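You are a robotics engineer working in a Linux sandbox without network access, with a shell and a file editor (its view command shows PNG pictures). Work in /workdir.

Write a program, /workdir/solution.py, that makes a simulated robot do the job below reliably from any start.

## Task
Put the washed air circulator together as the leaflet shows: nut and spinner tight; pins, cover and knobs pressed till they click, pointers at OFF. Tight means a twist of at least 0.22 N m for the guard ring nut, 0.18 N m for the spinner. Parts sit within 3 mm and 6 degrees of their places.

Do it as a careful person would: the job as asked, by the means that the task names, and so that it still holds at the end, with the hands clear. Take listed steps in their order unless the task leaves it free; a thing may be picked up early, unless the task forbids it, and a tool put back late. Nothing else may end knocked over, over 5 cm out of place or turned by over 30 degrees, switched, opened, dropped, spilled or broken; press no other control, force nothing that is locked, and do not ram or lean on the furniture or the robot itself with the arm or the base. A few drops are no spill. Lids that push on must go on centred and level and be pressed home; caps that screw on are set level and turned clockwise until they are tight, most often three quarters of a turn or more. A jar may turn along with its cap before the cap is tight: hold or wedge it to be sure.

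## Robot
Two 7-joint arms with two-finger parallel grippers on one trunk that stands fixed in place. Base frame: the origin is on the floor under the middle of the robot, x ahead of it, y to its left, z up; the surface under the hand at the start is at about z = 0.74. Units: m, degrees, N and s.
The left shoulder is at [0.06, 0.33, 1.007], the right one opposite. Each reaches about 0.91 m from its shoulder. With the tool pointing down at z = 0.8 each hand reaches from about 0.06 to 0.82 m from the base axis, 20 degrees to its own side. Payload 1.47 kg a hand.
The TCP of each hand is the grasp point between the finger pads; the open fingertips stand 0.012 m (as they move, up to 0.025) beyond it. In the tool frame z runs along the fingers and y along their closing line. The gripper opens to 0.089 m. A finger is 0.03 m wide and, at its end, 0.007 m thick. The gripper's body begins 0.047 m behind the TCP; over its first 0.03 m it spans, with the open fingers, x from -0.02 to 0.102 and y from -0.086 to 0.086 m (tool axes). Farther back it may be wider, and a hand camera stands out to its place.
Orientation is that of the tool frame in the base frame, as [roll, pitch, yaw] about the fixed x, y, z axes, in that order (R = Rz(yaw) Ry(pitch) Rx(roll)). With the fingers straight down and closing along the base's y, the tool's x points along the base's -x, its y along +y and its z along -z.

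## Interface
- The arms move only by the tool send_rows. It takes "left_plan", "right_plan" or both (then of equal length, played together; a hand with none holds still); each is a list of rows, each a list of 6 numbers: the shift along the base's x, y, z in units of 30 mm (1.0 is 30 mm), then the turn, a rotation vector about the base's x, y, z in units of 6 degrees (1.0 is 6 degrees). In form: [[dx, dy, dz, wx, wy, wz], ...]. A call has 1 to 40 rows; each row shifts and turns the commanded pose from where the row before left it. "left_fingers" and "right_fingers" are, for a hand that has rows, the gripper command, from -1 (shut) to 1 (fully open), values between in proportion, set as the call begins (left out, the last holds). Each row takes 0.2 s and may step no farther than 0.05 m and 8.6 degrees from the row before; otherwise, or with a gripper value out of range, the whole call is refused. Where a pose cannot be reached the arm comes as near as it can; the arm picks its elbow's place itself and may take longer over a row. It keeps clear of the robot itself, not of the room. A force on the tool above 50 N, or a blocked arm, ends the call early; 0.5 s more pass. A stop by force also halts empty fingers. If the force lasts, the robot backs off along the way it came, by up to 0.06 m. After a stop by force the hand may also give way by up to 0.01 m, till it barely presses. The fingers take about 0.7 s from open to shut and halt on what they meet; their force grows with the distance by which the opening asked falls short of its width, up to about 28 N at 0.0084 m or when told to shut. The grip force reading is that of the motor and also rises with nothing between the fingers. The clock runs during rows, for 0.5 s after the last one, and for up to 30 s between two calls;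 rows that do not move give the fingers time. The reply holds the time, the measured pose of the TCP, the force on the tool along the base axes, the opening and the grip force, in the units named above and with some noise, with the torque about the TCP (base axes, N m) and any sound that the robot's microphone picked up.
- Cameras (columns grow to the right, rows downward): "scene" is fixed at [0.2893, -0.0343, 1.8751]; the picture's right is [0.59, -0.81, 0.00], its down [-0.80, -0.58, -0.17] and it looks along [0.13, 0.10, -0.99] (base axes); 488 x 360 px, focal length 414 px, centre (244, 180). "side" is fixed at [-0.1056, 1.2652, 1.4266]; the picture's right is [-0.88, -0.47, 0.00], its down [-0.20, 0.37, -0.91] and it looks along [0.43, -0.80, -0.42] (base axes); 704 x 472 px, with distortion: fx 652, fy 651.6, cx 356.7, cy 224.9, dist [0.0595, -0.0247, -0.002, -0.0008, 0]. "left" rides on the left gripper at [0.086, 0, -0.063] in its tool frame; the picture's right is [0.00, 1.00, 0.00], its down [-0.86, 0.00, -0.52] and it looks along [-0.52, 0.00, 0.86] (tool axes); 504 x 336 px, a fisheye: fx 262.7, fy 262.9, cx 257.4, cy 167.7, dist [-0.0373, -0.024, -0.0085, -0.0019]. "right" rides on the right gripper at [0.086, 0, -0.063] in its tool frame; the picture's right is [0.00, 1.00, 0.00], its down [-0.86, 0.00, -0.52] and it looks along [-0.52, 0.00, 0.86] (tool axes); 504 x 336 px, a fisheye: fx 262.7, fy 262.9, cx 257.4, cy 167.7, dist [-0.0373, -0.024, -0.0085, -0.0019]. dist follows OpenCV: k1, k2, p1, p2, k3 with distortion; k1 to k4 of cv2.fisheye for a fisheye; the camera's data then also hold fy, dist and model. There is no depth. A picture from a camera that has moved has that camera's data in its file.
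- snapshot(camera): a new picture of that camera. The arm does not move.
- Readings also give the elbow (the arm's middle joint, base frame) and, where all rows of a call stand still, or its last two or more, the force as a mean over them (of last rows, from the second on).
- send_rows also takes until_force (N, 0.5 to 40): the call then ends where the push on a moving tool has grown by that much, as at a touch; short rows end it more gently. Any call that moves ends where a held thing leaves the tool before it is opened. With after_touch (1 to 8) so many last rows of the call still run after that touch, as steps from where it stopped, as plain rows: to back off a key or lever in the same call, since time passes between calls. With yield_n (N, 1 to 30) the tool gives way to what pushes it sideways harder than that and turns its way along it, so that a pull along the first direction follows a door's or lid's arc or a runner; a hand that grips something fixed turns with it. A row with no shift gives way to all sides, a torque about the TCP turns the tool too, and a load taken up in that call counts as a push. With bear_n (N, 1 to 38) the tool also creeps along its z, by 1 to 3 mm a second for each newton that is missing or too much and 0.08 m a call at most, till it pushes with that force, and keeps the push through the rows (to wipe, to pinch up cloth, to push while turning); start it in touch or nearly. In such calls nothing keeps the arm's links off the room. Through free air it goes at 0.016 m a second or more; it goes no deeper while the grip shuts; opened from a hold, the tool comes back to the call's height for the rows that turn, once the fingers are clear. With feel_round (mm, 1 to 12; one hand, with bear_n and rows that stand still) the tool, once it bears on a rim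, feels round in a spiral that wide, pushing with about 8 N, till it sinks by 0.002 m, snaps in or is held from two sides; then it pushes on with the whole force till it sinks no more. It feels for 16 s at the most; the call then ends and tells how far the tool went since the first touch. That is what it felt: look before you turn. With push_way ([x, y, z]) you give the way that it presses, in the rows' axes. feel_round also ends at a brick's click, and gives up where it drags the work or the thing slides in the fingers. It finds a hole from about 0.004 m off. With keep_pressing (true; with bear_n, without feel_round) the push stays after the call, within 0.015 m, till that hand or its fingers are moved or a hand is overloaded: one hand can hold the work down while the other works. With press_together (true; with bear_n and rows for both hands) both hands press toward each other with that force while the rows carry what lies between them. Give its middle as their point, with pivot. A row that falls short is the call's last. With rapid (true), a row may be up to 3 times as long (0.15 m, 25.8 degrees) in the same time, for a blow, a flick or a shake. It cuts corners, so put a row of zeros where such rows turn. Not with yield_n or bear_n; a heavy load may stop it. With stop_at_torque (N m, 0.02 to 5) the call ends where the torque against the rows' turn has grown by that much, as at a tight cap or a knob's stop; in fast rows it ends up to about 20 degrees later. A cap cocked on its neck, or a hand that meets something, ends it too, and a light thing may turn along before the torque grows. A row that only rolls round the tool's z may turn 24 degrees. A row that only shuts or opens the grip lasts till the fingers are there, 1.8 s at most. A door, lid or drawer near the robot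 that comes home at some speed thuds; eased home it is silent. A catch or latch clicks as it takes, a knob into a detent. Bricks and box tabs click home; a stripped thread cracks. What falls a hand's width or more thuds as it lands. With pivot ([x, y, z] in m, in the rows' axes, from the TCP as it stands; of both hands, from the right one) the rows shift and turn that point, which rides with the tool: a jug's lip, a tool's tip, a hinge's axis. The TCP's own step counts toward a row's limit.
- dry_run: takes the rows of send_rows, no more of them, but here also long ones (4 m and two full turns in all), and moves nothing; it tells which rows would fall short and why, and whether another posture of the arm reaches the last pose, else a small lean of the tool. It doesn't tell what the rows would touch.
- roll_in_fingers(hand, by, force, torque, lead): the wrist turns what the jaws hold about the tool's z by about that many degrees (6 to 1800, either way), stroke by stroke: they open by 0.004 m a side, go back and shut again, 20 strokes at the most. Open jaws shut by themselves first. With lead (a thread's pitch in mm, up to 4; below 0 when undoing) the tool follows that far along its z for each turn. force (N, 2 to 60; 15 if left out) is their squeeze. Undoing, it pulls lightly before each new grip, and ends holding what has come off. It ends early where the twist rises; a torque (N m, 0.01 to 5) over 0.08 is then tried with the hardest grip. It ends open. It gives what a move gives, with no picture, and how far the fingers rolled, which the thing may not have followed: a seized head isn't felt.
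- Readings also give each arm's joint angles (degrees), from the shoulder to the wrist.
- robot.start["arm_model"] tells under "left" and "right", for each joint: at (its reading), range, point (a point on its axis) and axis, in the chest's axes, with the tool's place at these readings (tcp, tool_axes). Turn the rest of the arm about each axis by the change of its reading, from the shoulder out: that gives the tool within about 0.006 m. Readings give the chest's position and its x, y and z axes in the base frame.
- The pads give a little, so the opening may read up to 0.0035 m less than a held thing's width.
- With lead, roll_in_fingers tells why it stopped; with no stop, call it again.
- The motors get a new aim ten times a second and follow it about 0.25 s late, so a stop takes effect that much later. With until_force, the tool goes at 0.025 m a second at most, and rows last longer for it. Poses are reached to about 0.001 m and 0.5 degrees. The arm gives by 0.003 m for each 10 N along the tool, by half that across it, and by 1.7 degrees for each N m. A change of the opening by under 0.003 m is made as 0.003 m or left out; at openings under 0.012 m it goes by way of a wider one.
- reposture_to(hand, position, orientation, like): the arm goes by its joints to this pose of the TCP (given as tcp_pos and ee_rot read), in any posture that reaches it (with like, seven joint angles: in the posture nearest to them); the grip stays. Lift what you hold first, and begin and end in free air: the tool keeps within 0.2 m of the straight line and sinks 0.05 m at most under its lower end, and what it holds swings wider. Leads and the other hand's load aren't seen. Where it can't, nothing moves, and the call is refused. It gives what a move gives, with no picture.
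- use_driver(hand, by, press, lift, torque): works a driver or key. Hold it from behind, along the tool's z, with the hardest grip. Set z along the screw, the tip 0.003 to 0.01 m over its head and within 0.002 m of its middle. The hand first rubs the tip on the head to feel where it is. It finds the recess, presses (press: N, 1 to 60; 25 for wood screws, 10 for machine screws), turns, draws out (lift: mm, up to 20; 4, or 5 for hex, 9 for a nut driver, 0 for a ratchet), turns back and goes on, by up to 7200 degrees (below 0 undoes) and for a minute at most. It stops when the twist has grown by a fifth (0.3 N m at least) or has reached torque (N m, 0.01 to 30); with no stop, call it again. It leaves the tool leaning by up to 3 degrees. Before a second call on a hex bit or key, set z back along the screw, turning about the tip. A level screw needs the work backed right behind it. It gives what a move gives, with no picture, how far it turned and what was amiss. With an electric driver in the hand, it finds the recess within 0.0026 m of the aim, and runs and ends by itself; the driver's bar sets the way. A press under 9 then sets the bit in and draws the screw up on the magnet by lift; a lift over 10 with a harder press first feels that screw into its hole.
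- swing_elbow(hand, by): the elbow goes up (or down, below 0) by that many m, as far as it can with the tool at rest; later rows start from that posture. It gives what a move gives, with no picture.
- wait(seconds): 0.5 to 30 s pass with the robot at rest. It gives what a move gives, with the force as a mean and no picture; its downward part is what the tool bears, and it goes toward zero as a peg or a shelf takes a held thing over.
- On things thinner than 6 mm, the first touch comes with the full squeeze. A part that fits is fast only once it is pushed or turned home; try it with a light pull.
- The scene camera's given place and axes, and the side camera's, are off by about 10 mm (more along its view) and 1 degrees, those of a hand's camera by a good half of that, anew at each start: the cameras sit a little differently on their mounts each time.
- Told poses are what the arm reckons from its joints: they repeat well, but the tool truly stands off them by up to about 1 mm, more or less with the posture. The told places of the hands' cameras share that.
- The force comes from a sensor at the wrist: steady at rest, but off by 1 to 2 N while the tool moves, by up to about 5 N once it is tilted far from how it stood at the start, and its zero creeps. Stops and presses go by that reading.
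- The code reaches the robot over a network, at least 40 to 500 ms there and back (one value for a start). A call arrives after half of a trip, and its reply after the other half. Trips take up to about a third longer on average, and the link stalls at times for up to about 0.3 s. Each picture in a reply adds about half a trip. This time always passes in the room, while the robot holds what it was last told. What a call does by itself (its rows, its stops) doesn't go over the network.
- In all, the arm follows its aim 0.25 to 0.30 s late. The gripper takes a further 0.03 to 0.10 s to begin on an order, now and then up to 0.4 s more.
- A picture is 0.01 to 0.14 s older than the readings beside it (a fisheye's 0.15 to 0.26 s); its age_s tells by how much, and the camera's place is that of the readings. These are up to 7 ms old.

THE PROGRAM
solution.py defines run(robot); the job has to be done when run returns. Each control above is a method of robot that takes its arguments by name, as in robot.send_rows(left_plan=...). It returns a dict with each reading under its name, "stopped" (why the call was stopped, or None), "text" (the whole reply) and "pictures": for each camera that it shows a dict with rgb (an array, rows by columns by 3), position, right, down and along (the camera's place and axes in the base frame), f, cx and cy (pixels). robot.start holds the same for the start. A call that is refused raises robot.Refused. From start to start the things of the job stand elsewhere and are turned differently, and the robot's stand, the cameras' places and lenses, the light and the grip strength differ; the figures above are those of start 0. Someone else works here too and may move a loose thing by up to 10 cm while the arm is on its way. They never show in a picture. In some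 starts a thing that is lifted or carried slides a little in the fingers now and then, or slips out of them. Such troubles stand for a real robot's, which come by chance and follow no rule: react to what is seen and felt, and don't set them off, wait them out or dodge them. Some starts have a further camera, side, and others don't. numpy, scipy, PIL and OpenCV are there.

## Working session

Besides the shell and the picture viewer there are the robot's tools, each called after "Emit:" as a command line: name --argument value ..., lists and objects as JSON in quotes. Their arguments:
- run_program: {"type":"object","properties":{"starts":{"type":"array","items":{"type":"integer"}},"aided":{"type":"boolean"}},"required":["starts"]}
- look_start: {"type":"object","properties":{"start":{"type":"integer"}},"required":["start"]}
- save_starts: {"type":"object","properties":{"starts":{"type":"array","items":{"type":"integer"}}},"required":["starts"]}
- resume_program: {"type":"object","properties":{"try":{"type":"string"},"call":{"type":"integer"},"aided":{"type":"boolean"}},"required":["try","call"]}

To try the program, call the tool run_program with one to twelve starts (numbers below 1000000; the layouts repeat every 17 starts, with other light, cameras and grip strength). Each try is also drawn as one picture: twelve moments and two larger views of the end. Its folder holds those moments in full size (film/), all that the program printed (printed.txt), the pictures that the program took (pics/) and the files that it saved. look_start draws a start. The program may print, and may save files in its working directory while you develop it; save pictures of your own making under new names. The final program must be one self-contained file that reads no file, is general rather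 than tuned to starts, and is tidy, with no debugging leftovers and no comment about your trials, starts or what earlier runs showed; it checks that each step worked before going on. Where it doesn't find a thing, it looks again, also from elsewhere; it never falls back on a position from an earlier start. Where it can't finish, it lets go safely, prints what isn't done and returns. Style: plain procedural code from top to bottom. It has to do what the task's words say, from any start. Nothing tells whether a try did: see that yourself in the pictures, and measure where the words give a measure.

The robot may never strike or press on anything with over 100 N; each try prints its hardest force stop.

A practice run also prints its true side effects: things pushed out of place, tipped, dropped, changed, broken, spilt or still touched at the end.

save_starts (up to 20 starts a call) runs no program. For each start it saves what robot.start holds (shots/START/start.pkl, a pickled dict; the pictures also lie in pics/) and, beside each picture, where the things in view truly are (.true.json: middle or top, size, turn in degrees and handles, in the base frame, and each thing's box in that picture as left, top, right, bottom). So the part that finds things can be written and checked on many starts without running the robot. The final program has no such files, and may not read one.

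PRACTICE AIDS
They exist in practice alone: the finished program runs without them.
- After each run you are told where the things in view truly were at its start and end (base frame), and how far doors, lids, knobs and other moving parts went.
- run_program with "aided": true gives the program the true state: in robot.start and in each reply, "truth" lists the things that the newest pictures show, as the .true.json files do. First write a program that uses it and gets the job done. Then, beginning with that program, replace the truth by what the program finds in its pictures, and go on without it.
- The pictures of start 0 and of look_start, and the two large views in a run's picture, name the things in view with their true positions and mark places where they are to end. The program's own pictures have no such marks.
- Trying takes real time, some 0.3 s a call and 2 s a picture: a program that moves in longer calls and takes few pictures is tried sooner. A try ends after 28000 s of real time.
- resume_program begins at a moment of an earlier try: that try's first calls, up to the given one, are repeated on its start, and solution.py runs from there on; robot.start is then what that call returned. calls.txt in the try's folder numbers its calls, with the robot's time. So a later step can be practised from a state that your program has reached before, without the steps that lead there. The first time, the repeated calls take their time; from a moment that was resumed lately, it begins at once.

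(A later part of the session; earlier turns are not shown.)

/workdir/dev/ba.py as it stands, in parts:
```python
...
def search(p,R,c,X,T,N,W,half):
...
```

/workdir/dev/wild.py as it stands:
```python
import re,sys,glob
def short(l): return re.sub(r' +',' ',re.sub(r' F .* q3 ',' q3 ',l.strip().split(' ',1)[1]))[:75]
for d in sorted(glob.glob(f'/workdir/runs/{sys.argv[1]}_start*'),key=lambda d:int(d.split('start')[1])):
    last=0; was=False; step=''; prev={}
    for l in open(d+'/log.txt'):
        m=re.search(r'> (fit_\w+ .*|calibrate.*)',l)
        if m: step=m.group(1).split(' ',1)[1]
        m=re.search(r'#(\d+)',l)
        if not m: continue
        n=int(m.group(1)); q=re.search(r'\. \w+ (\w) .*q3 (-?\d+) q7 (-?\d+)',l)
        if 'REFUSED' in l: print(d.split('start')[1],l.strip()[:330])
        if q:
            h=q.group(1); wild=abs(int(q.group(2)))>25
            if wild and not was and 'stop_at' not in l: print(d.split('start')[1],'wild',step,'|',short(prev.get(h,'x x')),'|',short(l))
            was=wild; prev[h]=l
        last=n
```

```bash
cd /workdir/dev && cat > lays.py <<'EOF'
import re,sys,glob
for d in sorted(glob.glob(f'/workdir/runs/{sys.argv[1]}_start*'),key=lambda d:int(d.split('start')[1])):
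    pins={}; out=[]; name=None
    for l in open(d+'/log.txt'):
        m=re.search(r'  (pin \d) err .* true (\[.*\]) yaw .*/(-?\d+) tilt (\d+)',l)
        if m and 'fit' not in l: pins[m.group(1)]=(int(m.group(3)),m.group(2),m.group(4))
        m=re.search(r'> lay_out (pin \d)',l)
        if m: name=m.group(1)
        m=re.search(r'  grip \(.* s(-?\d+) l(-?\d+)\) \(([\d.]+), .*crowd ([\d.]+)',l)
        if m:
            turn=(int(m.group(1))-pins[name][0])%180 if name in pins else -1; t='END' if float(m.group(3))>0.02 else 'FACE' if 45<turn<135 else 'side'
            out.append('%s:%s l%s c%.1f t%s'%(name[-1],t,m.group(2),float(m.group(4)),pins.get(name,'???')[2]))
        m=re.search(r'! lay_out Setback\(.(.*)',l)
        if m: out[-1]+=' !'+('FORCE' if 'limit' in l else 'LEFT' if 'left the' in l else m.group(1)[4:25])
    print(d.split('start')[1],' | '.join(out))
EOF
python lays.py 025; echo; python lays.py 029
```

```text
0 1:side l-17 c0.1 t91 | 2:END l-18 c0.5 t91 | 3:side l-30 c0.6 t103 | 3:side l-0 c0.0 t91
1 2:END l-3 c0.3 t91
2 1:END l-0 c0.2 t91 | 2:END l-1 c0.5 t91 | 3:FACE l0 c0.5 t91 !fingers did not close | 3:side l0 c0.0 t91
3 2:FACE l-13 c0.1 t91 | 3:FACE l-19 c0.4 t91
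4 1:side l-0 c0.0 t91 | 2:END l-0 c0.4 t91 | 3:side l-0 c0.3 t91 | 3:FACE l-16 c0.2 t91
5 2:END l-0 c0.2 t91 | 3:FACE l-30 c0.8 t91 !fingers did not close | 3:END l0 c0.7 t91
7 1:side l0 c0.0 t91 | 2:FACE l-7 c0.4 t91 | 3:FACE l-20 c0.2 t91
8 1:END l-6 c0.3 t105 | 2:side l-4 c0.5 t91 | 2:END l0 c0.0 t91 | 3:END l-3 c0.1 t91
9 2:END l0 c0.0 t91 | 3:FACE l-25 c0.7 t91
12 2:END l-0 c0.1 t91 | 3:FACE l-10 c0.3 t91
14 1:side l-0 c0.0 t91 | 2:END l0 c0.1 t91 | 3:FACE l-22 c0.9 t91
16 3:END l0 c0.0 t91

17 1:FACE l-12 c0.0 t91 !FORCE | 2:FACE l-23 c0.7 t91 | 3:side l-29 c0.7 t101 | 3:END l0 c0.0 t91
18 2:side l-0 c0.0 t91 | 3:side l-25 c1.0 t91 !fingers met something | 3:side l-27 c1.0 t91 !fingers met something | 3:side l-27 c1.0 t91 !fingers met something | 3:side l-24 c1.0 t91 !fingers met something | 3:side l-23 c0.7 t91
19 1:END l0 c0.0 t91 | 2:END l-0 c0.5 t91
21 1:side l0 c0.0 t91 | 2:side l0 c0.0 t91 | 3:side l6 c0.5 t111
22 2:END l-0 c0.2 t91 | 3:FACE l-30 c0.9 t91
23 1:side l0 c0.0 t91 | 2:side l-1 c0.0 t91 | 3:END l-0 c0.0 t91
24 1:side l-0 c0.0 t91 | 2:FACE l-7 c0.4 t91 | 3:FACE l-20 c0.2 t91 !LEFT | 3:side l-0 c0.0 t91
27 1:side l-0 c0.0 t91 | 2:FACE l-0 c0.0 t91 | 3:FACE l-11 c0.3 t91
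28 1:side l0 c0.0 t91 | 3:FACE l0 c0.5 t91 !FORCE
29 2:END l-0 c0.1 t91 | 3:FACE l-10 c0.3 t91
30 2:side l-0 c0.0 t91 | 3:side l0 c0.0 t91
32 2:side l50 c0.6 t105 !right arm was stopped | 2:side l-29 c0.6 t106 | 3:FACE l-19 c0.3 t91
```

```bash
cd /workdir && f=runs/029_start18/log.txt; grep -n "  pin 3 err\|  grip \|! grasp" $f | cut -c1-170 | tail -18; for L in $(grep -n "! grasp" $f | cut -d: -f1 | head -3); do sed -n "$((L-4)),$((L-1))p" $f | cut -c1-130; echo; done;  f=runs/029_start32/log.txt; L=$(grep -n "! lay_out" $f | head -1 | cut -d: -f1); sed -n "$((L-8)),$((L+14))p" $f | cut -c1-200
```

```text
892:1112.1 #734       pin 3 err [0.5 0.7 0. ] true [0.452, -0.285, 0.751] yaw 54.0/-33 tilt 91/90
947:1164.0 #776      pin 3 err [0.5 0.7 0. ] true [0.452, -0.285, 0.751] yaw 54.0/-33 tilt 91/90
1032:1252.6 #846      pin 3 err [0.6 0.7 0. ] true [0.452, -0.285, 0.751] yaw 54.0/-33 tilt 91/90
1039:1252.6 #846       grip (0.4562 -0.2866 0.7763 s-32 l-25) (0.014, np.float64(0.018029042404900157)) crowd 0.981454402782378 strain 0.2612276470595478
1057:1277.1 #862      ! grasp Setback('the fingers met something beside the pin')
1081:1298.5 #880      pin 3 err [0.4 0.8 0. ] true [0.452, -0.285, 0.751] yaw 54.0/-32 tilt 91/90
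1088:1298.5 #880       grip (0.4563 -0.2867 0.7759 s-32 l-27) (0.014, np.float64(0.01813335028465805)) crowd 1.0109608355975697 strain 0.2545924795953692
1105:1324.3 #895      ! grasp Setback('the fingers met something beside the pin')
1129:1346.4 #913      pin 3 err [0.5 0.8 0. ] true [0.452, -0.285, 0.751] yaw 54.0/-33 tilt 91/90
1136:1346.4 #913       grip (0.4568 -0.2870 0.7756 s-33 l-27) (0.014, np.float64(0.018083905253191996)) crowd 1.0043587376381018 strain 0.2654150902700263
1153:1372.9 #928      ! grasp Setback('the fingers met something beside the pin')
1177:1394.2 #946      pin 3 err [0.5 0.8 0. ] true [0.452, -0.285, 0.751] yaw 54.0/-32 tilt 91/90
1184:1394.2 #946       grip (0.4556 -0.2861 0.7763 s-32 l-24) (0.014, np.float64(0.01801574534547226)) crowd 0.998011051196042 strain 0.2583587161405147
1201:1416.9 #961      ! grasp Setback('the fingers met something beside the pin')
1225:1437.4 #979      pin 3 err [0.6 0.7 0. ] true [0.453, -0.284, 0.751] yaw 50.0/-33 tilt 91/90
1232:1437.4 #979       grip (0.4572 -0.2857 0.7767 s-32 l-23) (0.014, np.float64(0.01819815037196936)) crowd 0.724254768366747 strain 0.253491905395924
1276:1497.9 #1022       pin 3 err [-0.4  1.5  0. ] true [0.568, -0.19, 0.751] yaw -67.0/-149 tilt 91/90
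1356:1570.4 #1085      pin 3 err [0.6 0.8 0.5] true [0.472, -0.214, 0.76] yaw 6.0/-90 tilt 0/0
1274.1 #859      . send r 2  (0.4563 -0.2858 0.7805 s-32 l-26) F [-0.2, 0.4, -0.9] Tz 0.02 o 0.0177 q3 1 q7 22 q5 15 q6 59 ey -0.3
1275.1 #860      . send r 2  (0.4563 -0.2871 0.7786 s-32 l-26) F [-0.1, 0.5, -0.6] Tz 0.01 o 0.0177 q3 1 q7 22 q5 15 q6 59 ey -0.3
1276.1 #861      . send r 2  (0.4568 -0.2871 0.7778 s-32 l-26) F [-0.9, 0.7, 2.0] Tz 0.01 o 0.0177 q3 1 q7 21 q5 15 q6 59 ey -0.33
1277.1 #862      . send r 2  (0.4568 -0.2870 0.7778 s-32 l-25) F [-0.5, -0.7, 3.8] Tz 0.0 o 0.0173 q3 1 q7 21 q5 15 q6 59 ey -0.33

1321.3 #892      . send r 2  (0.4554 -0.2870 0.7826 s-32 l-27) F [-0.6, 0.5, -0.4] Tz -0.01 o 0.0177 q3 1 q7 21 q5 15 q6 61 ey -0.
1322.3 #893      . send r 2  (0.4564 -0.2868 0.7799 s-32 l-27) F [-0.6, 0.6, -0.3] Tz 0.01 o 0.0177 q3 1 q7 21 q5 15 q6 61 ey -0.3
1323.3 #894      . send r 2  (0.4562 -0.2870 0.7779 s-32 l-27) F [0.0, 0.3, -0.7] Tz 0.02 o 0.0177 q3 1 q7 21 q5 15 q6 60 ey -0.33
1324.3 #895      . send r 2  (0.4565 -0.2868 0.7779 s-32 l-27) F [-1.5, -1.2, 3.9] Tz 0.03 o 0.0173 q3 1 q7 21 q5 15 q6 60 ey -0.3

1369.9 #925      . send r 2  (0.4562 -0.2874 0.7812 s-32 l-28) F [0.1, 0.3, -0.2] Tz 0.01 o 0.0184 q3 0 q7 21 q5 16 q6 62 ey -0.33
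1370.9 #926      . send r 2  (0.4565 -0.2875 0.7799 s-32 l-28) F [-0.3, 0.7, -0.8] Tz 0.03 o 0.0184 q3 0 q7 21 q5 16 q6 62 ey -0.3
1371.9 #927      . send r 2  (0.4570 -0.2865 0.7780 s-32 l-28) F [-0.4, 0.3, 0.1] Tz 0.0 o 0.0184 q3 0 q7 21 q5 16 q6 62 ey -0.332
1372.9 #928      . send r 2  (0.4570 -0.2866 0.7779 s-32 l-28) F [-2.0, 1.3, 4.5] Tz 0.04 o 0.0184 q3 0 q7 21 q5 16 q6 62 ey -0.33

1180.1 #713     REFUSED reposture_to [ 582.1 -206.4  821.2] [ 30.  27.   0. 115. -66.  58. 135.] from [ 34.  48.   5.  94. 113. -61. -44.] it found no way there; nothing moved
1181.2 #714     . send r 1  (0.5816 -0.2066 0.8204 s-57 l50) F [-0.6, 1.1, -0.6] Tz 0.0 o 0.0137 q3 6 q7 -48 q5 118 q6 -68 ey -0.178  
1181.2 #714     REFUSED reposture_to [ 591.1 -199.5  821.2] [ 31.  31.   0. 108. -58.  63. 132.] from [ 33.  55.   6.  81. 118. -68. -48.] it found no way there; nothing moved
1182.3 #715     . send r 1  (0.5909 -0.2002 0.8213 s-63 l50) F [-0.6, 1.2, -0.7] Tz 0.01 o 0.0137 q3 8 q7 -52 q5 121 q6 -76 ey -0.174  
1182.3 #715     REFUSED reposture_to [ 599.9 -192.5  821.2] [ 31.  36.   0. 100. -53.  69. 132.] from [ 32.  63.   8.  66. 121. -76. -52.] it found no way there; nothing moved
1183.5 #716     . send r 1  (0.5998 -0.1930 0.8208 s-70 l50) F [-0.1, 1.1, -0.7] Tz -0.02 o 0.0137 q3 10 q7 -59 q5 123 q6 -86 ey -0.169  
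1183.5 #716     REFUSED reposture_to [ 608.8 -185.2  821.2] [ 32.  41.   0.  92. -49.  75. 132.] from [ 31.  75.  10.  41. 123. -86. -59.] it found no way there; nothing moved
1184.6 #717     . send r 1  (0.6009 -0.1915 0.8215 s-71 l50) F [-1.1, 1.0, -1.0] Tz 0.09 o 0.0137 q3 11 q7 -65 q5 121 q6 -91 ey -0.166  
1184.6 #717     ! lay_out Setback('the right arm was stopped on its way: out of reach')
1184.6 #717    ! stand_up Setback('the right arm was stopped on its way: out of reach')
1184.6 #717   ! fit_pin Setback('the right arm was stopped on its way: out of reach')
1184.6 #717  > recover
1184.6 #717   > put_back right
1186.1 #718    . send r 4  (0.6012 -0.1910 0.8411 s-71 l50) F [-0.6, 1.1, -0.8] Tz 0.01 o 0.0137 q3 9 q7 -64 q5 124 q6 -90 ey -0.167  
1190.4 #719    . repo r 0  (0.4892 -0.2662 0.8262 s5 l50) F [-0.3, 0.9, -0.8] Tz -0.1 o 0.0137 q3 2 q7 -0 q5 7 q6 -52 ey -0.305  
1191.5 #720    . send r 2  (0.4890 -0.2664 0.8061 s5 l50) F [-0.4, 0.9, -0.7] Tz -0.09 o 0.0137 q3 2 q7 0 q5 6 q6 -58 ey -0.300  
1193.2 #721    . send r 4 {'until_force': 6} (0.4888 -0.2664 0.7913 s5 l50) F [-0.48, 0.93, -0.58] Tz -0.1 o 0.0137 q3 2 q7 0 q5 6 q6 -60 ey -0.298  
1194.3 #722    . send r 2  (0.4894 -0.2661 0.7893 s5 l50) F [-0.7, 1.1, -0.6] Tz -0.12 o 0.0137 q3 2 q7 0 q5 6 q6 -60 ey -0.298  
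1195.4 #723    . send r 2  (0.4894 -0.2662 0.7871 s5 l50) F [-0.7, 1.0, -0.4] Tz -0.11 o 0.0137 q3 0 q7 1 q5 5 q6 -61 ey -0.293  
1196.5 #724    . send r 2  (0.4893 -0.2672 0.7855 s5 l50) F [-0.6, 1.1, -0.5] Tz -0.12 o 0.0137 q3 0 q7 1 q5 5 q6 -61 ey -0.293  
1197.6 #725    . send r 2  (0.4886 -0.2658 0.7832 s5 l50) F [-0.4, 0.8, -1.0] Tz -0.08 o 0.0137 q3 0 q7 2 q5 6 q6 -62 ey -0.292  
1198.7 #726    . send r 2  (0.4894 -0.2662 0.7810 s5 l50) F [-0.8, 1.4, -0.7] Tz -0.15 o 0.0137 q3 0 q7 2 q5 5 q6 -62 ey -0.292  
1199.8 #727    . send r 2  (0.4894 -0.2670 0.7791 s5 l50) F [-0.6, 1.2, -0.6] Tz -0.14 o 0.0137 q3 0 q7 2 q5 5 q6 -62 ey -0.292  
```

```bash
cd /workdir && f=runs/029_start21/log.txt; L=$(grep -n "met something'" $f | head -1 | cut -d: -f1); sed -n "$((L-14)),$((L+6))p" $f | cut -c1-220; f=runs/029_start29/log.txt; grep -n "! hover\|! pick\|! locate" $f | cut -c1-120;  L=$(grep -n "front guard is not where" $f | head -1 | cut -d: -f1); sed -n "$((L-12)),$((L+1))p" $f | cut -c1-200; cd dev; python wild.py 029 | cut -c1-250
```

```text
1789.6 #1137      fit front guard moved [ 2.6 -2.3  3.7] share 0.24 err [ 82.2 -73.7   3.7] true [0.612, 0.09, 0.903] yaw -95.0/-92 tilt 0/0
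1789.6 #1137      fit front guard moved [-2.2  2.8  8.9] share 0.18 err [ 77.6 -67.6   8.9] true [0.612, 0.09, 0.903] yaw -95.0/-98 tilt 0/0
1789.6 #1137      fit front guard moved [ 3.3 -0.7  2.6] share 0.21 err [ 82.9 -72.2   2.6] true [0.612, 0.09, 0.903] yaw -95.0/-91 tilt 0/0
1789.6 #1137      fit front guard moved [0.1 1.9 3.2] share 0.22 err [ 80.  -67.5   3.2] true [0.612, 0.09, 0.903] yaw -95.0/-105 tilt 0/0
1789.6 #1137      fit front guard moved [ 0.8 -2.4  1.5] share 0.20 err [ 80.4 -74.2   1.5] true [0.612, 0.09, 0.903] yaw -95.0/-90 tilt 0/0
1789.6 #1137      fit front guard moved [ 1.4 -2.8  0.8] share 0.18 err [ 81.9 -70.7   0.8] true [0.612, 0.09, 0.903] yaw -95.0/-115 tilt 0/0
1789.6 #1137      fit front guard moved [1.  3.3 5.7] share 0.19 err [ 81.7 -64.1   5.7] true [0.612, 0.09, 0.903] yaw -95.0/-119 tilt 0/0
1789.6 #1137     > pick left cover
1793.0 #1138      . send l 1 {'left_fingers': 0.23873873873873874} (0.5911 0.1393 0.9873 s-68 l37) F [-1.12, -0.02, -0.44] Tz 0.11 o 0.0549 q3 2 q7 -86 q5 45 q6 46 ey 0.316  
1795.0 #1139      . repo l 0  (0.5444 -0.0455 0.9830 s-135 l8) F [-1.0, 0.3, 0.0] Tz 0.03 o 0.0549 q3 2 q7 -102 q5 7 q6 78 ey 0.223  
1797.3 #1140      . send l 8  (0.5445 -0.0458 0.8238 s-135 l8) F [-0.9, 0.1, 0.0] Tz 0.03 o 0.0549 q3 4 q7 -104 q5 7 q6 56 ey 0.210  
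1797.3 #1141      fit cover moved [-0.5  0.4  0. ] share 0.78 err [ 0.3  1.4 -1. ] true [0.544, -0.046, 0.754] yaw -123.0/-90 tilt 2/0
1797.3 #1141      > grasp left cover 0.042
1799.3 #1142       . send l 5 {'until_force': 6} (0.5444 -0.0452 0.8125 s-135 l8) F [-1.1, 0.1, 0.3] Tz 0.04 o 0.0549 q3 2 q7 -104 q5 8 q6 54 ey 0.205 stopped in row 3 (left hand): the force on the tool changed by as muc
1799.3 #1142       ! grasp Setback('the left hand met something')
1799.3 #1142      ! pick Setback('the left hand met something')
1799.3 #1142     ! bring Setback('the left hand met something')
1799.3 #1142    ! install Setback('the left hand met something')
1799.3 #1142   ! fit_cover Setback('the left hand met something')
1799.3 #1142  > recover
1800.4 #1143   . send l 1 {'left_fingers': 0.3716216216216215} (0.5443 -0.0452 0.8126 s-135 l8) F [-0.9, 0.0, 0.14] Tz 0.03 o 0.0608 q3 4 q7 -104 q5 7 q6 54 ey 0.208  
391: 398.8 #316      ! pick Setback('the nut is not where it was')
1373:1560.3 #1103      ! locate Setback('the front guard is not where it was')
1560.3 #1103      fit front guard moved [ 0.1  0.1 -0.3] share 0.35 err [ 1.  -1.5 -0.3] true [0.659, 0.091, 0.903] yaw -92.0/-83 tilt 0/0
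1560.3 #1103      fit front guard moved [ 0.   0.1 -0.3] share 0.35 err [ 1.   1.2 -0.3] true [0.659, 0.091, 0.903] yaw -92.0/-100 tilt 0/0
1560.3 #1103      fit front guard moved [ 0.1  0.  -0.4] share 0.36 err [ 1.1 -2.2 -0.4] true [0.659, 0.091, 0.903] yaw -92.0/-79 tilt 0/0
1560.3 #1103      fit front guard moved [ 0.1  0.1 -0.2] share 0.31 err [ 1.4  2.6 -0.2] true [0.659, 0.091, 0.903] yaw -92.0/-109 tilt 0/0
1560.3 #1103      fit front guard moved [ 0.1 -0.  -0.5] share 0.31 err [ 1.8  3.4 -0.5] true [0.659, 0.091, 0.903] yaw -92.0/-116 tilt 0/0
1560.3 #1103      fit front guard moved [-4.   3.1 13.6] share 0.23 err [ 89.2 -61.1  13.6] true [0.659, 0.091, 0.903] yaw -92.0/-92 tilt 0/0
1560.3 #1103      fit front guard moved [-2.3  2.2  8. ] share 0.18 err [ 91.  -60.6   8. ] true [0.659, 0.091, 0.903] yaw -92.0/-100 tilt 0/0
1560.3 #1103      fit front guard moved [ 1.4 -0.9  1.5] share 0.22 err [ 94.6 -65.6   1.5] true [0.659, 0.091, 0.903] yaw -92.0/-89 tilt 0/0
1560.3 #1103      fit front guard moved [ 1.   6.4 -0.1] share 0.21 err [ 94.5 -55.9  -0.1] true [0.659, 0.091, 0.903] yaw -92.0/-104 tilt 0/0
1560.3 #1103      fit front guard moved [-0.4  4.   6.6] share 0.19 err [ 92.9 -62.3   6.6] true [0.659, 0.091, 0.903] yaw -92.0/-78 tilt 0/0
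1560.3 #1103      fit front guard moved [-5.1  4.  11.4] share 0.19 err [ 88.6 -57.3  11.4] true [0.659, 0.091, 0.903] yaw -92.0/-111 tilt 0/0
1560.3 #1103      fit front guard moved [0.6 1.3 3.7] share 0.20 err [ 94.6 -59.4   3.7] true [0.659, 0.091, 0.903] yaw -92.0/-114 tilt 0/0
1560.3 #1103      ! locate Setback('the front guard is not where it was')
1560.3 #1103     ! bring Setback('the front guard is not where it was')
19 wild knob 2 | #215 . send l 2 (0.5153 0.0457 0.8487 s-104 l-0) q3 3 q7 -70 q5 -2 q6 49 ey | #216 . repo l 0 (0.4772 0.0673 0.8486 s-43 l34) q3 49 q7 7 q5 -29 q6 -8 ey 
19 1624.1 #960     REFUSED reposture_to [ 461.3 -202.3  832. ] [ 18.  -1.   0. 147.  -4.  25.  15.] from [ 44.  18.   1. 167.  44. -56.   3.] it found no way there; nothing moved
19 1626.2 #961     REFUSED reposture_to [ 461.3 -202.3  832. ] [ 18.  -1.   0. 147.  -4.  25.  15.] from [ 29.   8.   3. 157.  23. -16.   7.] it found no way there; nothing moved
23 wild left | x | #1 . send r 2 (0.3868 -0.2542 1.1200 s-180 l-0) q3 44 q7 159 q5 31 q6 101 e
30 wild knob 1 | #110 . send l 2 (0.5651 0.1865 0.8467 s-74 l-0) q3 -0 q7 -58 q5 -0 q6 48 ey | #111 . repo l 0 (0.5249 0.1972 0.8476 s-26 l33) q3 59 q7 -9 q5 -8 q6 -7 ey 
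30 wild knob 2 | #206 . send l 2 (0.5657 0.0965 0.8490 s-105 l0) q3 -0 q7 -81 q5 0 q6 50 ey  | #207 . repo l 0 (0.5253 0.1143 0.8489 s-36 l34) q3 46 q7 -13 q5 -5 q6 -8 ey
32 wild knob 2 | #195 . send l 2 (0.5646 0.0445 0.8472 s-108 l-0) q3 2 q7 -78 q5 -2 q6 53 ey | #196 . repo l 0 (0.5271 0.0668 0.8472 s-40 l34) q3 37 q7 -7 q5 -11 q6 -6 ey
32 1176.6 #710     REFUSED reposture_to [ 554.7 -226.2  821.2] [ 25.  16.   0. 132. -87.  43. 138.] from [ 39.  33.   0. 127.  89. -47. -26.] it found no way there; nothing moved
32 1177.7 #711     REFUSED reposture_to [ 563.9 -219.8  821.2] [ 27.  19.   0. 127. -78.  48. 135.] from [ 38.  38.   2. 116. 100. -50. -34.] it found no way there; nothing moved
32 1178.8 #712     REFUSED reposture_to [ 573.  -213.2  821.2] [ 29.  23.   0. 121. -72.  53. 135.] from [ 36.  43.   3. 106. 107. -55. -40.] it found no way there; nothing moved
32 1180.1 #713     REFUSED reposture_to [ 582.1 -206.4  821.2] [ 30.  27.   0. 115. -66.  58. 135.] from [ 34.  48.   5.  94. 113. -61. -44.] it found no way there; nothing moved
32 1181.2 #714     REFUSED reposture_to [ 591.1 -199.5  821.2] [ 31.  31.   0. 108. -58.  63. 132.] from [ 33.  55.   6.  81. 118. -68. -48.] it found no way there; nothing moved
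32 1182.3 #715     REFUSED reposture_to [ 599.9 -192.5  821.2] [ 31.  36.   0. 100. -53.  69. 132.] from [ 32.  63.   8.  66. 121. -76. -52.] it found no way there; nothing moved
32 1183.5 #716     REFUSED reposture_to [ 608.8 -185.2  821.2] [ 32.  41.   0.  92. -49.  75. 132.] from [ 31.  75.  10.  41. 123. -86. -59.] it found no way there; nothing moved
```

```bash
cd /workdir; wc -l src/*.py; cat src/a_base.py src/b_arm.py src/c_room.py
```

```text
  110 src/a_base.py
  111 src/b_arm.py
   60 src/c_room.py
  144 src/d_move.py
   70 src/e_see.py
  130 src/f_fit.py
   57 src/g_find.py
  164 src/h_survey.py
  309 src/i_handle.py
  149 src/j_pins.py
  195 src/k_job.py
 1499 total
"""Assembles the air circulator in the order of its leaflet.

Units are m, degrees and N. A part's frame has its origin under its axis and z up as
it is fitted. A tool pose is (x, y, z, side, lean): `side` is the compass direction of
the hand's camera, `lean` swings the fingers from straight down toward that side.
"""
import cv2
import numpy as np
from scipy.optimize import differential_evolution, least_squares
from scipy.spatial.transform import Rotation

HANDS = ('left', 'right')
SIDE = {'left': 1, 'right': -1}
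TABLE, TRAY_FLOOR = 0.740, 0.744
WIDE = 0.0888
UP = np.array([0.0, 0.0, 1.0])

# Places on the body, on a guard and on the tray that has the pins' sockets.
AXIS, PEG = (0, 0), (-0.0315, 0)
STEMS = [(-0.105, 0.045), (-0.105, -0.045)]
LUGS = [(-0.098, 0), (0.049, -0.0849), (0.049, 0.0849)]
SOCKETS = [(-0.12, -0.02), (-0.12, -0.065), (-0.12, -0.11)]

link = {}       # the robot, its last readings, the clicks heard, the hand at work and the frame of the bench
aim = {}        # hand -> commanded tool frame
mount = {}      # hand -> shift and turn of its camera from where it is said to be
held = {}       # hand -> (name, frame of the part in the tool frame)
where = {}      # name -> frame of a thing as last seen
fixed = set()   # the body and the parts that sit on it
fast = set()    # the parts that have clicked home or are tight
turns = {}      # name -> degrees by which a threaded part has been turned on


class Setback(Exception):
    """A step did not work and has to be begun again."""


# ---------------------------------------------------------------- frames

def upright(x=0.0, y=0.0, z=0.0, yaw=0.0):
    c, s = np.cos(np.radians(yaw)), np.sin(np.radians(yaw))
    return np.array([[c, -s, 0, x], [s, c, 0, y], [0, 0, 1, z], [0, 0, 0, 1.0]])


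def nudge(step):
    """The frame for a shift (m) and a rotation vector (rad)."""
    frame = np.eye(4)
    frame[:3, :3], frame[:3, 3] = Rotation.from_rotvec(step[3:]).as_matrix(), step[:3]
    return frame


def tool_frame(pose):
    pose = np.asarray(pose, float)
    side, lean = np.radians(pose[..., 3]), np.radians(pose[..., 4])
    c, s, cl, sl, zero = np.cos(side), np.sin(side), np.cos(lean), np.sin(lean), 0 * side
    rows = [[c * cl, s, c * sl, pose[..., 0]], [s * cl, -c, s * sl, pose[..., 1]],
            [sl, zero, -cl, pose[..., 2]], [zero, zero, zero, zero + 1]]
    return np.moveaxis(np.array(rows), (0, 1), (-2, -1))


def tool_pose(frame):
    side = np.degrees(np.arctan2(frame[..., 0, 1], -frame[..., 1, 1]))
    lean = np.degrees(np.arctan2(frame[..., 2, 0], -frame[..., 2, 2]))
    return np.concatenate([frame[..., :3, 3], side[..., None], lean[..., None]], -1)


def apply(frame, points):
    return np.asarray(points, float) @ np.swapaxes(frame[..., :3, :3], -1, -2) + (
        frame[:3, 3] if frame.ndim == 2 else frame[..., None, :3, 3])


def inverse(frame):
    return np.linalg.inv(frame)


def raised(frame, height):
    return upright(z=height) @ frame


def wrap(angle):
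    return (angle + 180) % 360 - 180


def heading(vector):
    return np.degrees(np.arctan2(vector[..., 1], vector[..., 0]))


def toward(angle):
    angle = np.radians(angle)
    return np.stack([np.cos(angle), np.sin(angle), 0 * angle], -1)


def length(vector):
    return np.linalg.norm(vector, axis=-1)


def dot(first, second):
    return (first * second).sum(-1)


def kind(name):
    return name.rstrip(' 0123456789')


def forget(name):
    where.pop(name, None)
    turns.pop(name, None)
    fixed.discard(name)


# ---------------------------------------------------------------- the arms

UPPER_ARM, FOREARM, WRIST_OFFSET, HAND_LENGTH = 0.2977, 0.3511, 0.076, 0.247
UPPER_ARM_BEND, FOREARM_BEND = 10.15, 12.75
STRETCH = 0.636
PARKED = {'left': (0.38, 0.50, 1.0, 25, 5), 'right': (0.23, -0.33, 1.0, 0, 5)}
CAMERA = np.array([[0, -0.8559, -0.5172, 0.0862], [1, 0, 0, 0], [0, -0.5172, 0.8559, -0.063], [0, 0, 0, 1]])


def other(hand):
    return HANDS[hand == 'left']


def shoulder(hand):
    start = link['robot'].start
    return np.add(start['chest position'], start['arm_model'][hand]['point'][0])


def bearing(hand, point):
    return heading(np.asarray(point)[..., :3] - shoulder(hand))


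def posture(hand, frames):
    """The wrist's distance from the shoulder and the joint angles that reach tool frames with the elbow up."""
    rolls = np.arange(-180, 180, 3.0)
    along = frames[..., None, :3, 2]
    out = apply(frames, toward(rolls)) - frames[..., None, :3, 3]
    wrist = frames[..., None, :3, 3] - HAND_LENGTH * along - WRIST_OFFSET * out - shoulder(hand)
    span, ahead, hinge = length(wrist), toward(heading(wrist)), np.cross(out, along)
    rise, level = np.arcsin(wrist[..., 2] / span), np.cross(UP, ahead)
    lower, upper = (np.arccos(np.clip((span ** 2 + a ** 2 - b ** 2) / (2 * span * a), -1, 1))
                    for a, b in ((FOREARM, UPPER_ARM), (UPPER_ARM, FOREARM)))
    slope = rise - lower - np.radians(FOREARM_BEND)
    forearm = np.cos(slope)[..., None] * ahead + np.sin(slope)[..., None] * UP
    twist = np.degrees(np.arctan2(dot(np.cross(level, hinge), forearm), dot(level, hinge)))
    pitch = 90 - np.degrees(rise + upper) - UPPER_ARM_BEND
    sign = -SIDE[hand]
    joints = [sign * heading(wrist), pitch, 0 * span, 90 - np.degrees(slope) - pitch, sign * twist,
              np.degrees(np.arctan2(dot(out, -forearm), -dot(along, forearm))) % 360 - 180, -sign * (rolls + 0 * span)]
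    best = np.argmin(abs(dot(hinge, forearm)) * 400 + abs(twist), -1)[..., None]
    span, *joints = (np.take_along_axis(values, best, -1)[..., 0] for values in [span] + joints)
    return span, np.stack(joints, -1)


def reckon(hand, joints):
    """The tool frames that rows of joint angles give."""
    start = link['robot'].start
    model, frames = start['arm_model'][hand], upright(*start['chest position'])
    for at, point, axis, angles in zip(model['at'], model['point'], model['axis'], joints.T):
        turn = np.array([nudge(np.r_[point, np.radians(angle - at) * np.array(axis)]) for angle in angles])
        frames = frames @ turn @ inverse(upright(*point))
    return frames @ np.vstack([np.c_[np.transpose(model['tool_axes']), model['tcp']], [0, 0, 0, 1]])


def wall_gap(hand, joints):
    """How much nearer the elbow may come to the wall on the right."""
    swing, pitch, twist = np.radians(np.moveaxis(joints[..., :3], -1, 0))
    straight, bent = UPPER_ARM * toward(UPPER_ARM_BEND)[:2]
    out = straight * np.sin(pitch) + bent * np.cos(twist) * np.cos(pitch)
    return shoulder(hand)[1] + out * np.sin(swing) + bent * np.sin(twist) * np.cos(swing) - link['bench'][1, 3] + 0.497


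def lock(hand, frames, joints):
    """How wildly the wrist rolls at a small move, as it does when it is nearly straight and the tool points out of the arm's plane."""
    skew = dot(frames[..., :3, 2], toward(90 - SIDE[hand] * joints[..., 0]))
    return np.degrees(abs(skew)) / (7 + (joints[..., 5] + 6) ** 2 / 50)


def strain(hand, frames):
    """How awkward tool frames are for the arm; from 1 on they are out of bounds."""
    span, joints = posture(hand, frames)
    return np.max([(span - 0.56) / (STRETCH - 0.56), (0.30 - span) / 0.10, 1 - wall_gap(hand, joints) / 0.016,
                   abs(joints[..., 4]) / 60, (abs(joints[..., 6]) - 70) / 72, lock(hand, frames, joints),
                   (0.26 - length(frames[..., :2, 3] - PARKED[other(hand)][:2])) / 0.02, 0 * span], 0)


def within_reach(hand, poses):
    """The poses, shifted toward the shoulder if they are too far, and away from it if the elbow would meet the wall."""
    poses = np.array(poses, float)
    for _ in range(5):
        span, joints = posture(hand, tool_frame(poses))
        shift = np.clip(-4 * wall_gap(hand, joints), 0, 0.04) * (joints[..., 0] > 0) - np.maximum(span - STRETCH, 0)
        poses[..., :3] += shift[..., None] * toward(bearing(hand, poses))
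    return poses


def fingertip(opening):
    """How far the fingertips stand beyond the TCP."""
    return np.sqrt(0.055 ** 2 - (opening / 2 - 0.009) ** 2) - 0.0297


def finger_points(opening, step, taper=0.41):
    """Points on the outside of both fingers, in the tool frame."""
    across = np.linspace(-0.015, 0.015, round(0.03 / step) + 1)
    points = [(x, y, 0) for x in across for y in (0, 0.0035)]
    for back in np.arange(0, min(10 * step, 0.046), step):
        points += [(x, 0.007 + taper * back, -back) for x in across] + [(x, 0, -back) for x in (-0.015, 0.015)]
    points = np.add(points, [0, opening / 2, fingertip(opening)])
    return np.vstack([points, points * [1, -1, 1]])


def hand_points(opening, step):
    """Points on the fingers and, with some room to spare, on the gripper, its camera and the wrist."""
    across = np.linspace(-1, 1, 9) * (0.063 + 0.3 * opening)
    points = [(x, y, -0.043) for x in (-0.023, 0.023) for y in across]
    points += [(x, y, z) for x in (-0.023, 0.023) for y in across[[0, 2, 6, 8]] for z in (-0.06, -0.078)]
    points += [(x, y, z) for x, z in ((0.045, -0.07), (0.07, -0.06), (0.106, -0.045), (0.117, -0.085)) for y in (-0.022, 0, 0.022)]
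    points += [0.053 * toward(a) - back * UP for a in range(0, 360, 45) for back in (0.095, 0.14, 0.19, 0.24, 0.29)]
    return np.vstack([finger_points(opening, step), points])


# ---------------------------------------------------------------- what is in the way

def block(radius, top, bottom=0.0, middle=AXIS, hollow=-1.0, sizes=(0, 0)):
    """An upright cylinder or tube; with sizes, its round corners are drawn apart into a box."""
    return radius, top, bottom, middle, hollow, sizes


BULK = {
    'knob': [block(0.0135, 0.017)], 'nut': [block(0.025, 0.014)], 'spinner': [block(0.015, 0.018)],
    'cover': [block(0.021, 0.018)], 'socket': [block(0.011, 0.016)],
    'pin': [block(0.007, 0.027, 0.013), block(0.003, 0.013)],
    'impeller': [block(0.019, 0.026), block(0.04, 0.013), block(0.076, 0.024, hollow=0.04)],
    'rear guard': [block(0.06, 0.004), block(0.076, 0.014, hollow=0.06), block(0.09, 0.041, hollow=0.078),
                   block(0.005, 0.041, 0.03, (0.105, 0), sizes=(0.012, 0.025))] + [block(0.01, 0.041, 0.03, lug) for lug in LUGS],
    'front guard': [block(0.09, 0.012), block(0.083, 0.024), block(0.074, 0.033), block(0.06, 0.040), block(0.021, 0.054)]
    + [block(0.01, 0.009, middle=lug) for lug in LUGS],
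    'body': [block(0.03, 0.026, middle=(-0.025, 0), sizes=(0.085, 0.055)), block(0.04, 0.1), block(0.016, 0.118), block(0.005, 0.161),
             block(0.005, 0.09, sizes=(0.015, 0.055))],
    'tray': [block(0.015, 0.012, hollow=0.011, sizes=(0.14, 0.15)), block(0.015, 0, -0.01, sizes=(0.14, 0.15))],
}


def clearance(points, skip=(), from_above=False):
    """Distance of points from the table, the things on it, the leaflet and the wall.

    From above, the room under the assembly's overhang does not count as free.
    """
    local = apply(inverse(link['bench']), points)
    gaps = [0.82 * (0.135 - local[..., 0]) + 0.57 * local[..., 2], local[..., 1] + 0.60, local[..., 2] + 0.004]
    for name in set(where) - set(skip):
        local = apply(inverse(where[name]), points)
        for radius, top, bottom, middle, hollow, sizes in BULK[kind(name)]:
            out = length(np.maximum(abs(local[..., :2] - middle) - sizes, 0))
            under = bottom - local[..., 2] - (from_above and name in fixed)
            gaps.append(np.max([out - radius, hollow - out, local[..., 2] - top, under], 0))
        gaps = [np.min(gaps, 0)]
    return np.min(gaps, 0)


def outline(name):
    """Points round a part, in its own frame."""
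    return np.vstack([np.r_[middle, height] + radius * toward(np.arange(0, 360, 30.0))
                      for radius, top, bottom, middle, _, _ in BULK[kind(name)] for height in (bottom, top)])


def room(hand, frames, opening=None):
    """The least clearance of the hand and its load in each of the tool frames."""
    points, skip = hand_points(opening or float(reading(hand, 'opening')), 0.015), ()
    if hand in held:
        name, grip = held[hand]
        points, skip = np.vstack([points, apply(grip, outline(name))]), (name,)
    return clearance(apply(frames, points), skip, True).min(-1)


def floor(point):
    """The height of the table or the tray under a point."""
    inside = [(abs(apply(inverse(frame), point)[:2]) < (0.155, 0.165)).all() for name, frame in where.items() if kind(name) == 'tray']
    return TRAY_FLOOR if any(inside) else TABLE
```

```bash
cd /workdir; cat src/d_move.py src/e_see.py
```

```text
# ---------------------------------------------------------------- moving

def note(reply):
    link['reply'] = reply
    link['clicks'] = link.get('clicks', 0) + ('snap' in str(reply.get('heard')))
    return reply


def reading(hand, what):
    return np.array(link['reply'][f'{hand}_{what}'], float)


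def tool(hand):
    """The measured tool frame."""
    turn = Rotation.from_euler('xyz', reading(hand, 'ee_rot'), degrees=True).as_rotvec()
    return nudge(np.r_[reading(hand, 'tcp_pos'), turn])


def follow(hand, frames, **options):
    """Sends the hand through the frames, a row each. Returns why it was stopped, if it was."""
    for first in range(0, len(frames), 40):
        rows = []
        for frame in frames[first:first + 40]:
            turn = Rotation.from_matrix(frame[:3, :3] @ aim[hand][:3, :3].T).as_rotvec(degrees=True)
            rows.append(np.r_[(frame - aim[hand])[:3, 3] / 0.03, turn / 6].tolist())
            aim[hand] = frame
        reply = note(link['robot'].send_rows(**{hand + '_plan': rows}, **options))
        if reply['stopped'] or any('out of reach' in key for key in reply):
            aim[hand] = tool(hand)
            return reply['stopped'] or 'out of reach'
    return None


def glide(hand, goal, step=0.02, turn=6, rest=0, **options):
    """Moves the tool to a frame in a straight line."""
    start = aim[hand]
    shift = (goal - start)[:3, 3]
    rotation = Rotation.from_matrix(goal[:3, :3] @ start[:3, :3].T).as_rotvec()
    count = int(max(length(shift) / step, np.degrees(length(rotation)) / turn)) + 1
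    frames = []
    for share in np.arange(1, count + 1) / count:
        frames.append(nudge(np.r_[start[:3, 3] + share * shift, share * rotation]))
        frames[-1][:3, :3] = frames[-1][:3, :3] @ start[:3, :3]
    return follow(hand, frames + [goal] * rest, **options)


def fingers(hand, opening):
    follow(hand, [aim[hand]], **{hand + '_fingers': float(np.clip(2 * opening / WIDE - 1, -1, 1))})
    return float(reading(hand, 'opening'))


def route(hand, start, goal, height):
    """Three legs of poses from start to goal: up, round the shoulder at no less than the height, and down."""
    ends = np.array([start, goal])
    bearings = bearing(hand, ends)
    ends[:, 3] = wrap(ends[:, 3] - bearings)
    ends[:, 0], ends[:, 1] = length((ends[:, :3] - shoulder(hand))[:, :2]), bearings
    corners = ends[[0, 0, 1, 1]]
    corners[1:3, 2] = np.maximum(corners[1:3, 2], height)
    legs = []
    for a, b in zip(corners, corners[1:]):
        out, swing, rise, turn, lean = b - a
        count = max(length([out, np.radians(swing) * max(a[0], b[0]), rise]) / 0.025, np.hypot(turn + swing, lean) / 6.5)
        leg = np.linspace(a, b, int(count) + 2)[1:]
        leg[:, 3] += leg[:, 1]
        leg[:, :2] = (shoulder(hand) + leg[:, :1] * toward(leg[:, 1]))[:, :2]
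        legs.append(within_reach(hand, leg))
    return legs


def reposture(hand, frame, joints, halvings=0):
    """Takes the tool to a frame by the arm's joints. A way that tips the load too far to be allowed is gone in stages."""
    angles = Rotation.from_matrix(frame[:3, :3]).as_euler('xyz', degrees=True)
    try:
        note(link['robot'].reposture_to(hand=hand, position=frame[:3, 3].tolist(), orientation=angles.tolist(), like=joints.tolist()))
    except link['robot'].Refused:
        if not halvings:
            raise
        middle = (reading(hand, 'joint angles') + joints) / 2
        return reposture(hand, reckon(hand, middle[None])[0], middle, halvings - 1) or reposture(hand, frame, joints, halvings - 1)
    aim[hand] = tool(hand)
    return link['reply']['stopped']


def short_cut(hand, frame, least):
    """Whether the joints can run straight to a tool frame, with that much room round the hand and the elbow off the wall."""
    now, then = reading(hand, 'joint angles'), posture(hand, frame)[1]
    joints = np.linspace(now, then, int(abs(then - now).max() / 5) + 3)
    gaps, frames = wall_gap(hand, joints), reckon(hand, joints)
    return (gaps.min() > min(gaps[0], gaps[-1], 0) - 0.002 and frames[:, 2, 3].min() > frames[[0, -1], 2, 3].min() - 0.04
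            and room(hand, frames).min() > least)


def swing_over(hand, frames, least):
    """Takes the tool along frames by the joints, as the elbow wanders off in rows. Returns why it was stopped, if it was."""
    stop = None
    while len(frames) and not stop:
        count, start = next((count for count in range(len(frames), 1, -1) if short_cut(hand, frames[count - 1], least)), 1), aim[hand]
        try:
            stop = reposture(hand, frames[count - 1], posture(hand, frames[count - 1])[1], 2 * (count > 1 and hand in held))
        except link['robot'].Refused:
            stop = follow(hand, frames[:count]) if aim[hand] is start else glide(hand, frames[count - 1])
        frames = frames[count:]
    return stop


def climb(hand, frames, least):
    """Takes the tool straight up or down along frames: in rows, but by the joints where the wrist would flip over."""
    if lock(hand, frames, posture(hand, frames)[1]).max() > 0.6:
        return swing_over(hand, frames, least) or follow(hand, frames[[-1, -1]])
    return follow(hand, [*frames, frames[-1]])


def travel(hand, goal):
    """Takes the hand and its load to a tool frame, about as low as clears everything on the way."""
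    start, end = tool_pose(aim[hand]), tool_pose(goal)
    stretch = length((end - start)[:3]) / 0.05 + abs(wrap(end[3] - start[3])) / 30 + abs(end[4] - start[4]) / 10
    least = max(min(0.025, *(room(hand, np.array([aim[hand], goal])) - 0.002)), 0.02 * min(stretch, 1))
    for height in np.arange(min(start[2], end[2]), 1.12, 0.01):
        up, across, down = (tool_frame(leg) for leg in route(hand, start, end, height))
        if room(hand, across).min() >= least + 0.008 * (stretch > 1):
            break
    if stretch > 1 or abs(reading(hand, 'joint angles')[2]) > 20:
        stop = height > start[2] and climb(hand, up, least - 0.004) and link['reply']['stopped']
        stop = stop or swing_over(hand, across, least - 0.004) or climb(hand, down, least - 0.004)
    else:
        stop = follow(hand, [*up, up[-1], *across, across[-1], *down, down[-1]])
    if stop:
        raise Setback(f'the {hand} arm was stopped on its way: {stop}')


def park(hand):
    """Takes the hand up and out to its own side."""
    spot = tool_frame(PARKED[hand])
    if length((aim[hand] - spot)[:3, 3]) > 0.01:
        travel(hand, spot)


def call_on(hand):
    """Makes room for a hand."""
    park(other(hand))
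    link['hand'] = hand


# ---------------------------------------------------------------- cameras

def view_of(hand, picture):
    turn = Rotation.from_matrix(np.stack([picture['right'], picture['down'], picture['along']], 1))
    rgb = picture['rgb'].astype(np.float32)
    lit = rgb[rgb.min(-1) > 40]
    rgb /= np.median(lit / lit.mean(-1, keepdims=True), 0)
    told = nudge(np.r_[picture['position'], turn.as_rotvec()])
    return dict(picture, rgb=rgb, hand=hand, told=told, tool=told @ inverse(CAMERA), opening=float(reading(hand, 'opening')))


def snap(hand):
    return view_of(hand, link['robot'].snapshot(camera=hand)['pictures'][hand])


def look(hand, point, distance, turn=0, lean=25):
    """A picture of a point from about that distance, turn from the arm's bearing and lean."""
    options = []
    for share in (1, 0.6, 0.2):
        for extra in (0, 0.03, 0.06, 0.1):
            for more in (0, -8, 8, -16, 16, -26, 26, -36, 36, -50):
                frame = tool_frame([0, 0, 0, bearing(hand, point) + share * turn, np.clip(lean + more, -25, 66)])
                options.append(upright(*(point - apply(frame @ CAMERA, (distance + extra) * UP))) @ frame)
    options = np.array(options)
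    travel(hand, options[np.argmin(np.maximum(strain(hand, options), 0.85) + 10 * (room(hand, options, WIDE) < 0.02))])
    if reading(hand, 'opening') < WIDE - 0.005:
        fingers(hand, WIDE)
    return snap(hand)


def eye(view):
    return view['told'] @ nudge(mount[view['hand']])


def project(view, points):
    """Fisheye pixels of points that are given in the camera's frame."""
    radius = length(points[..., :2]) + 1e-12
    angle = np.minimum(np.arctan2(radius, points[..., 2]), 1.25)
    bent = angle * np.polyval(np.r_[view['dist'][::-1], 1], angle ** 2)
    return points[..., :2] * (bent / radius)[..., None] * [view['f'], view['fy']] + [view['cx'], view['cy']]


def in_sight(view, points):
    """Which points lie in the picture and not behind the gripper."""
    pixels = project(view, apply(inverse(eye(view)), points))
    seen = (pixels > 5).all(-1) & (pixels < np.array(view['rgb'].shape[1::-1]) - 6).all(-1)
    seen &= length(pixels - [view['cx'], view['cy']]) < 0.92 * view['f']
    origin = (inverse(view['tool']) @ eye(view))[:3, 3]
    rays = apply(inverse(view['tool']), points) - origin + 1e-9
    tip, half = fingertip(view['opening']), view['opening'] / 2
    boxes = [((-0.016, half - 0.0008, -0.1), (0.016, half + 0.008, tip + 0.001)),
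             ((-0.016, half, -0.1), (0.016, half + 0.016, tip - 0.006)),
             ((-0.018, half - 0.006, -0.1), (0.018, half + 0.03, tip - 0.034)),
             ((-0.03, 0, -0.1), (0.03, 0.08, -0.04))]
    for box in boxes:
        for mirror in ([1, 1, 1], [1, -1, 1]):
            ends = (np.multiply(box, mirror) - origin) / rays[..., None, :]
            seen &= ends.min(-2).max(-1) > np.minimum(ends.max(-2).min(-1), 1)
    return seen


def sample(view, pixels):
    pixels = pixels.astype(np.float32)
    return cv2.remap(view['rgb'], pixels[..., 0], pixels[..., 1], cv2.INTER_CUBIC)


def colours(view, points):
    return sample(view, project(view, apply(inverse(eye(view)), points)))
```

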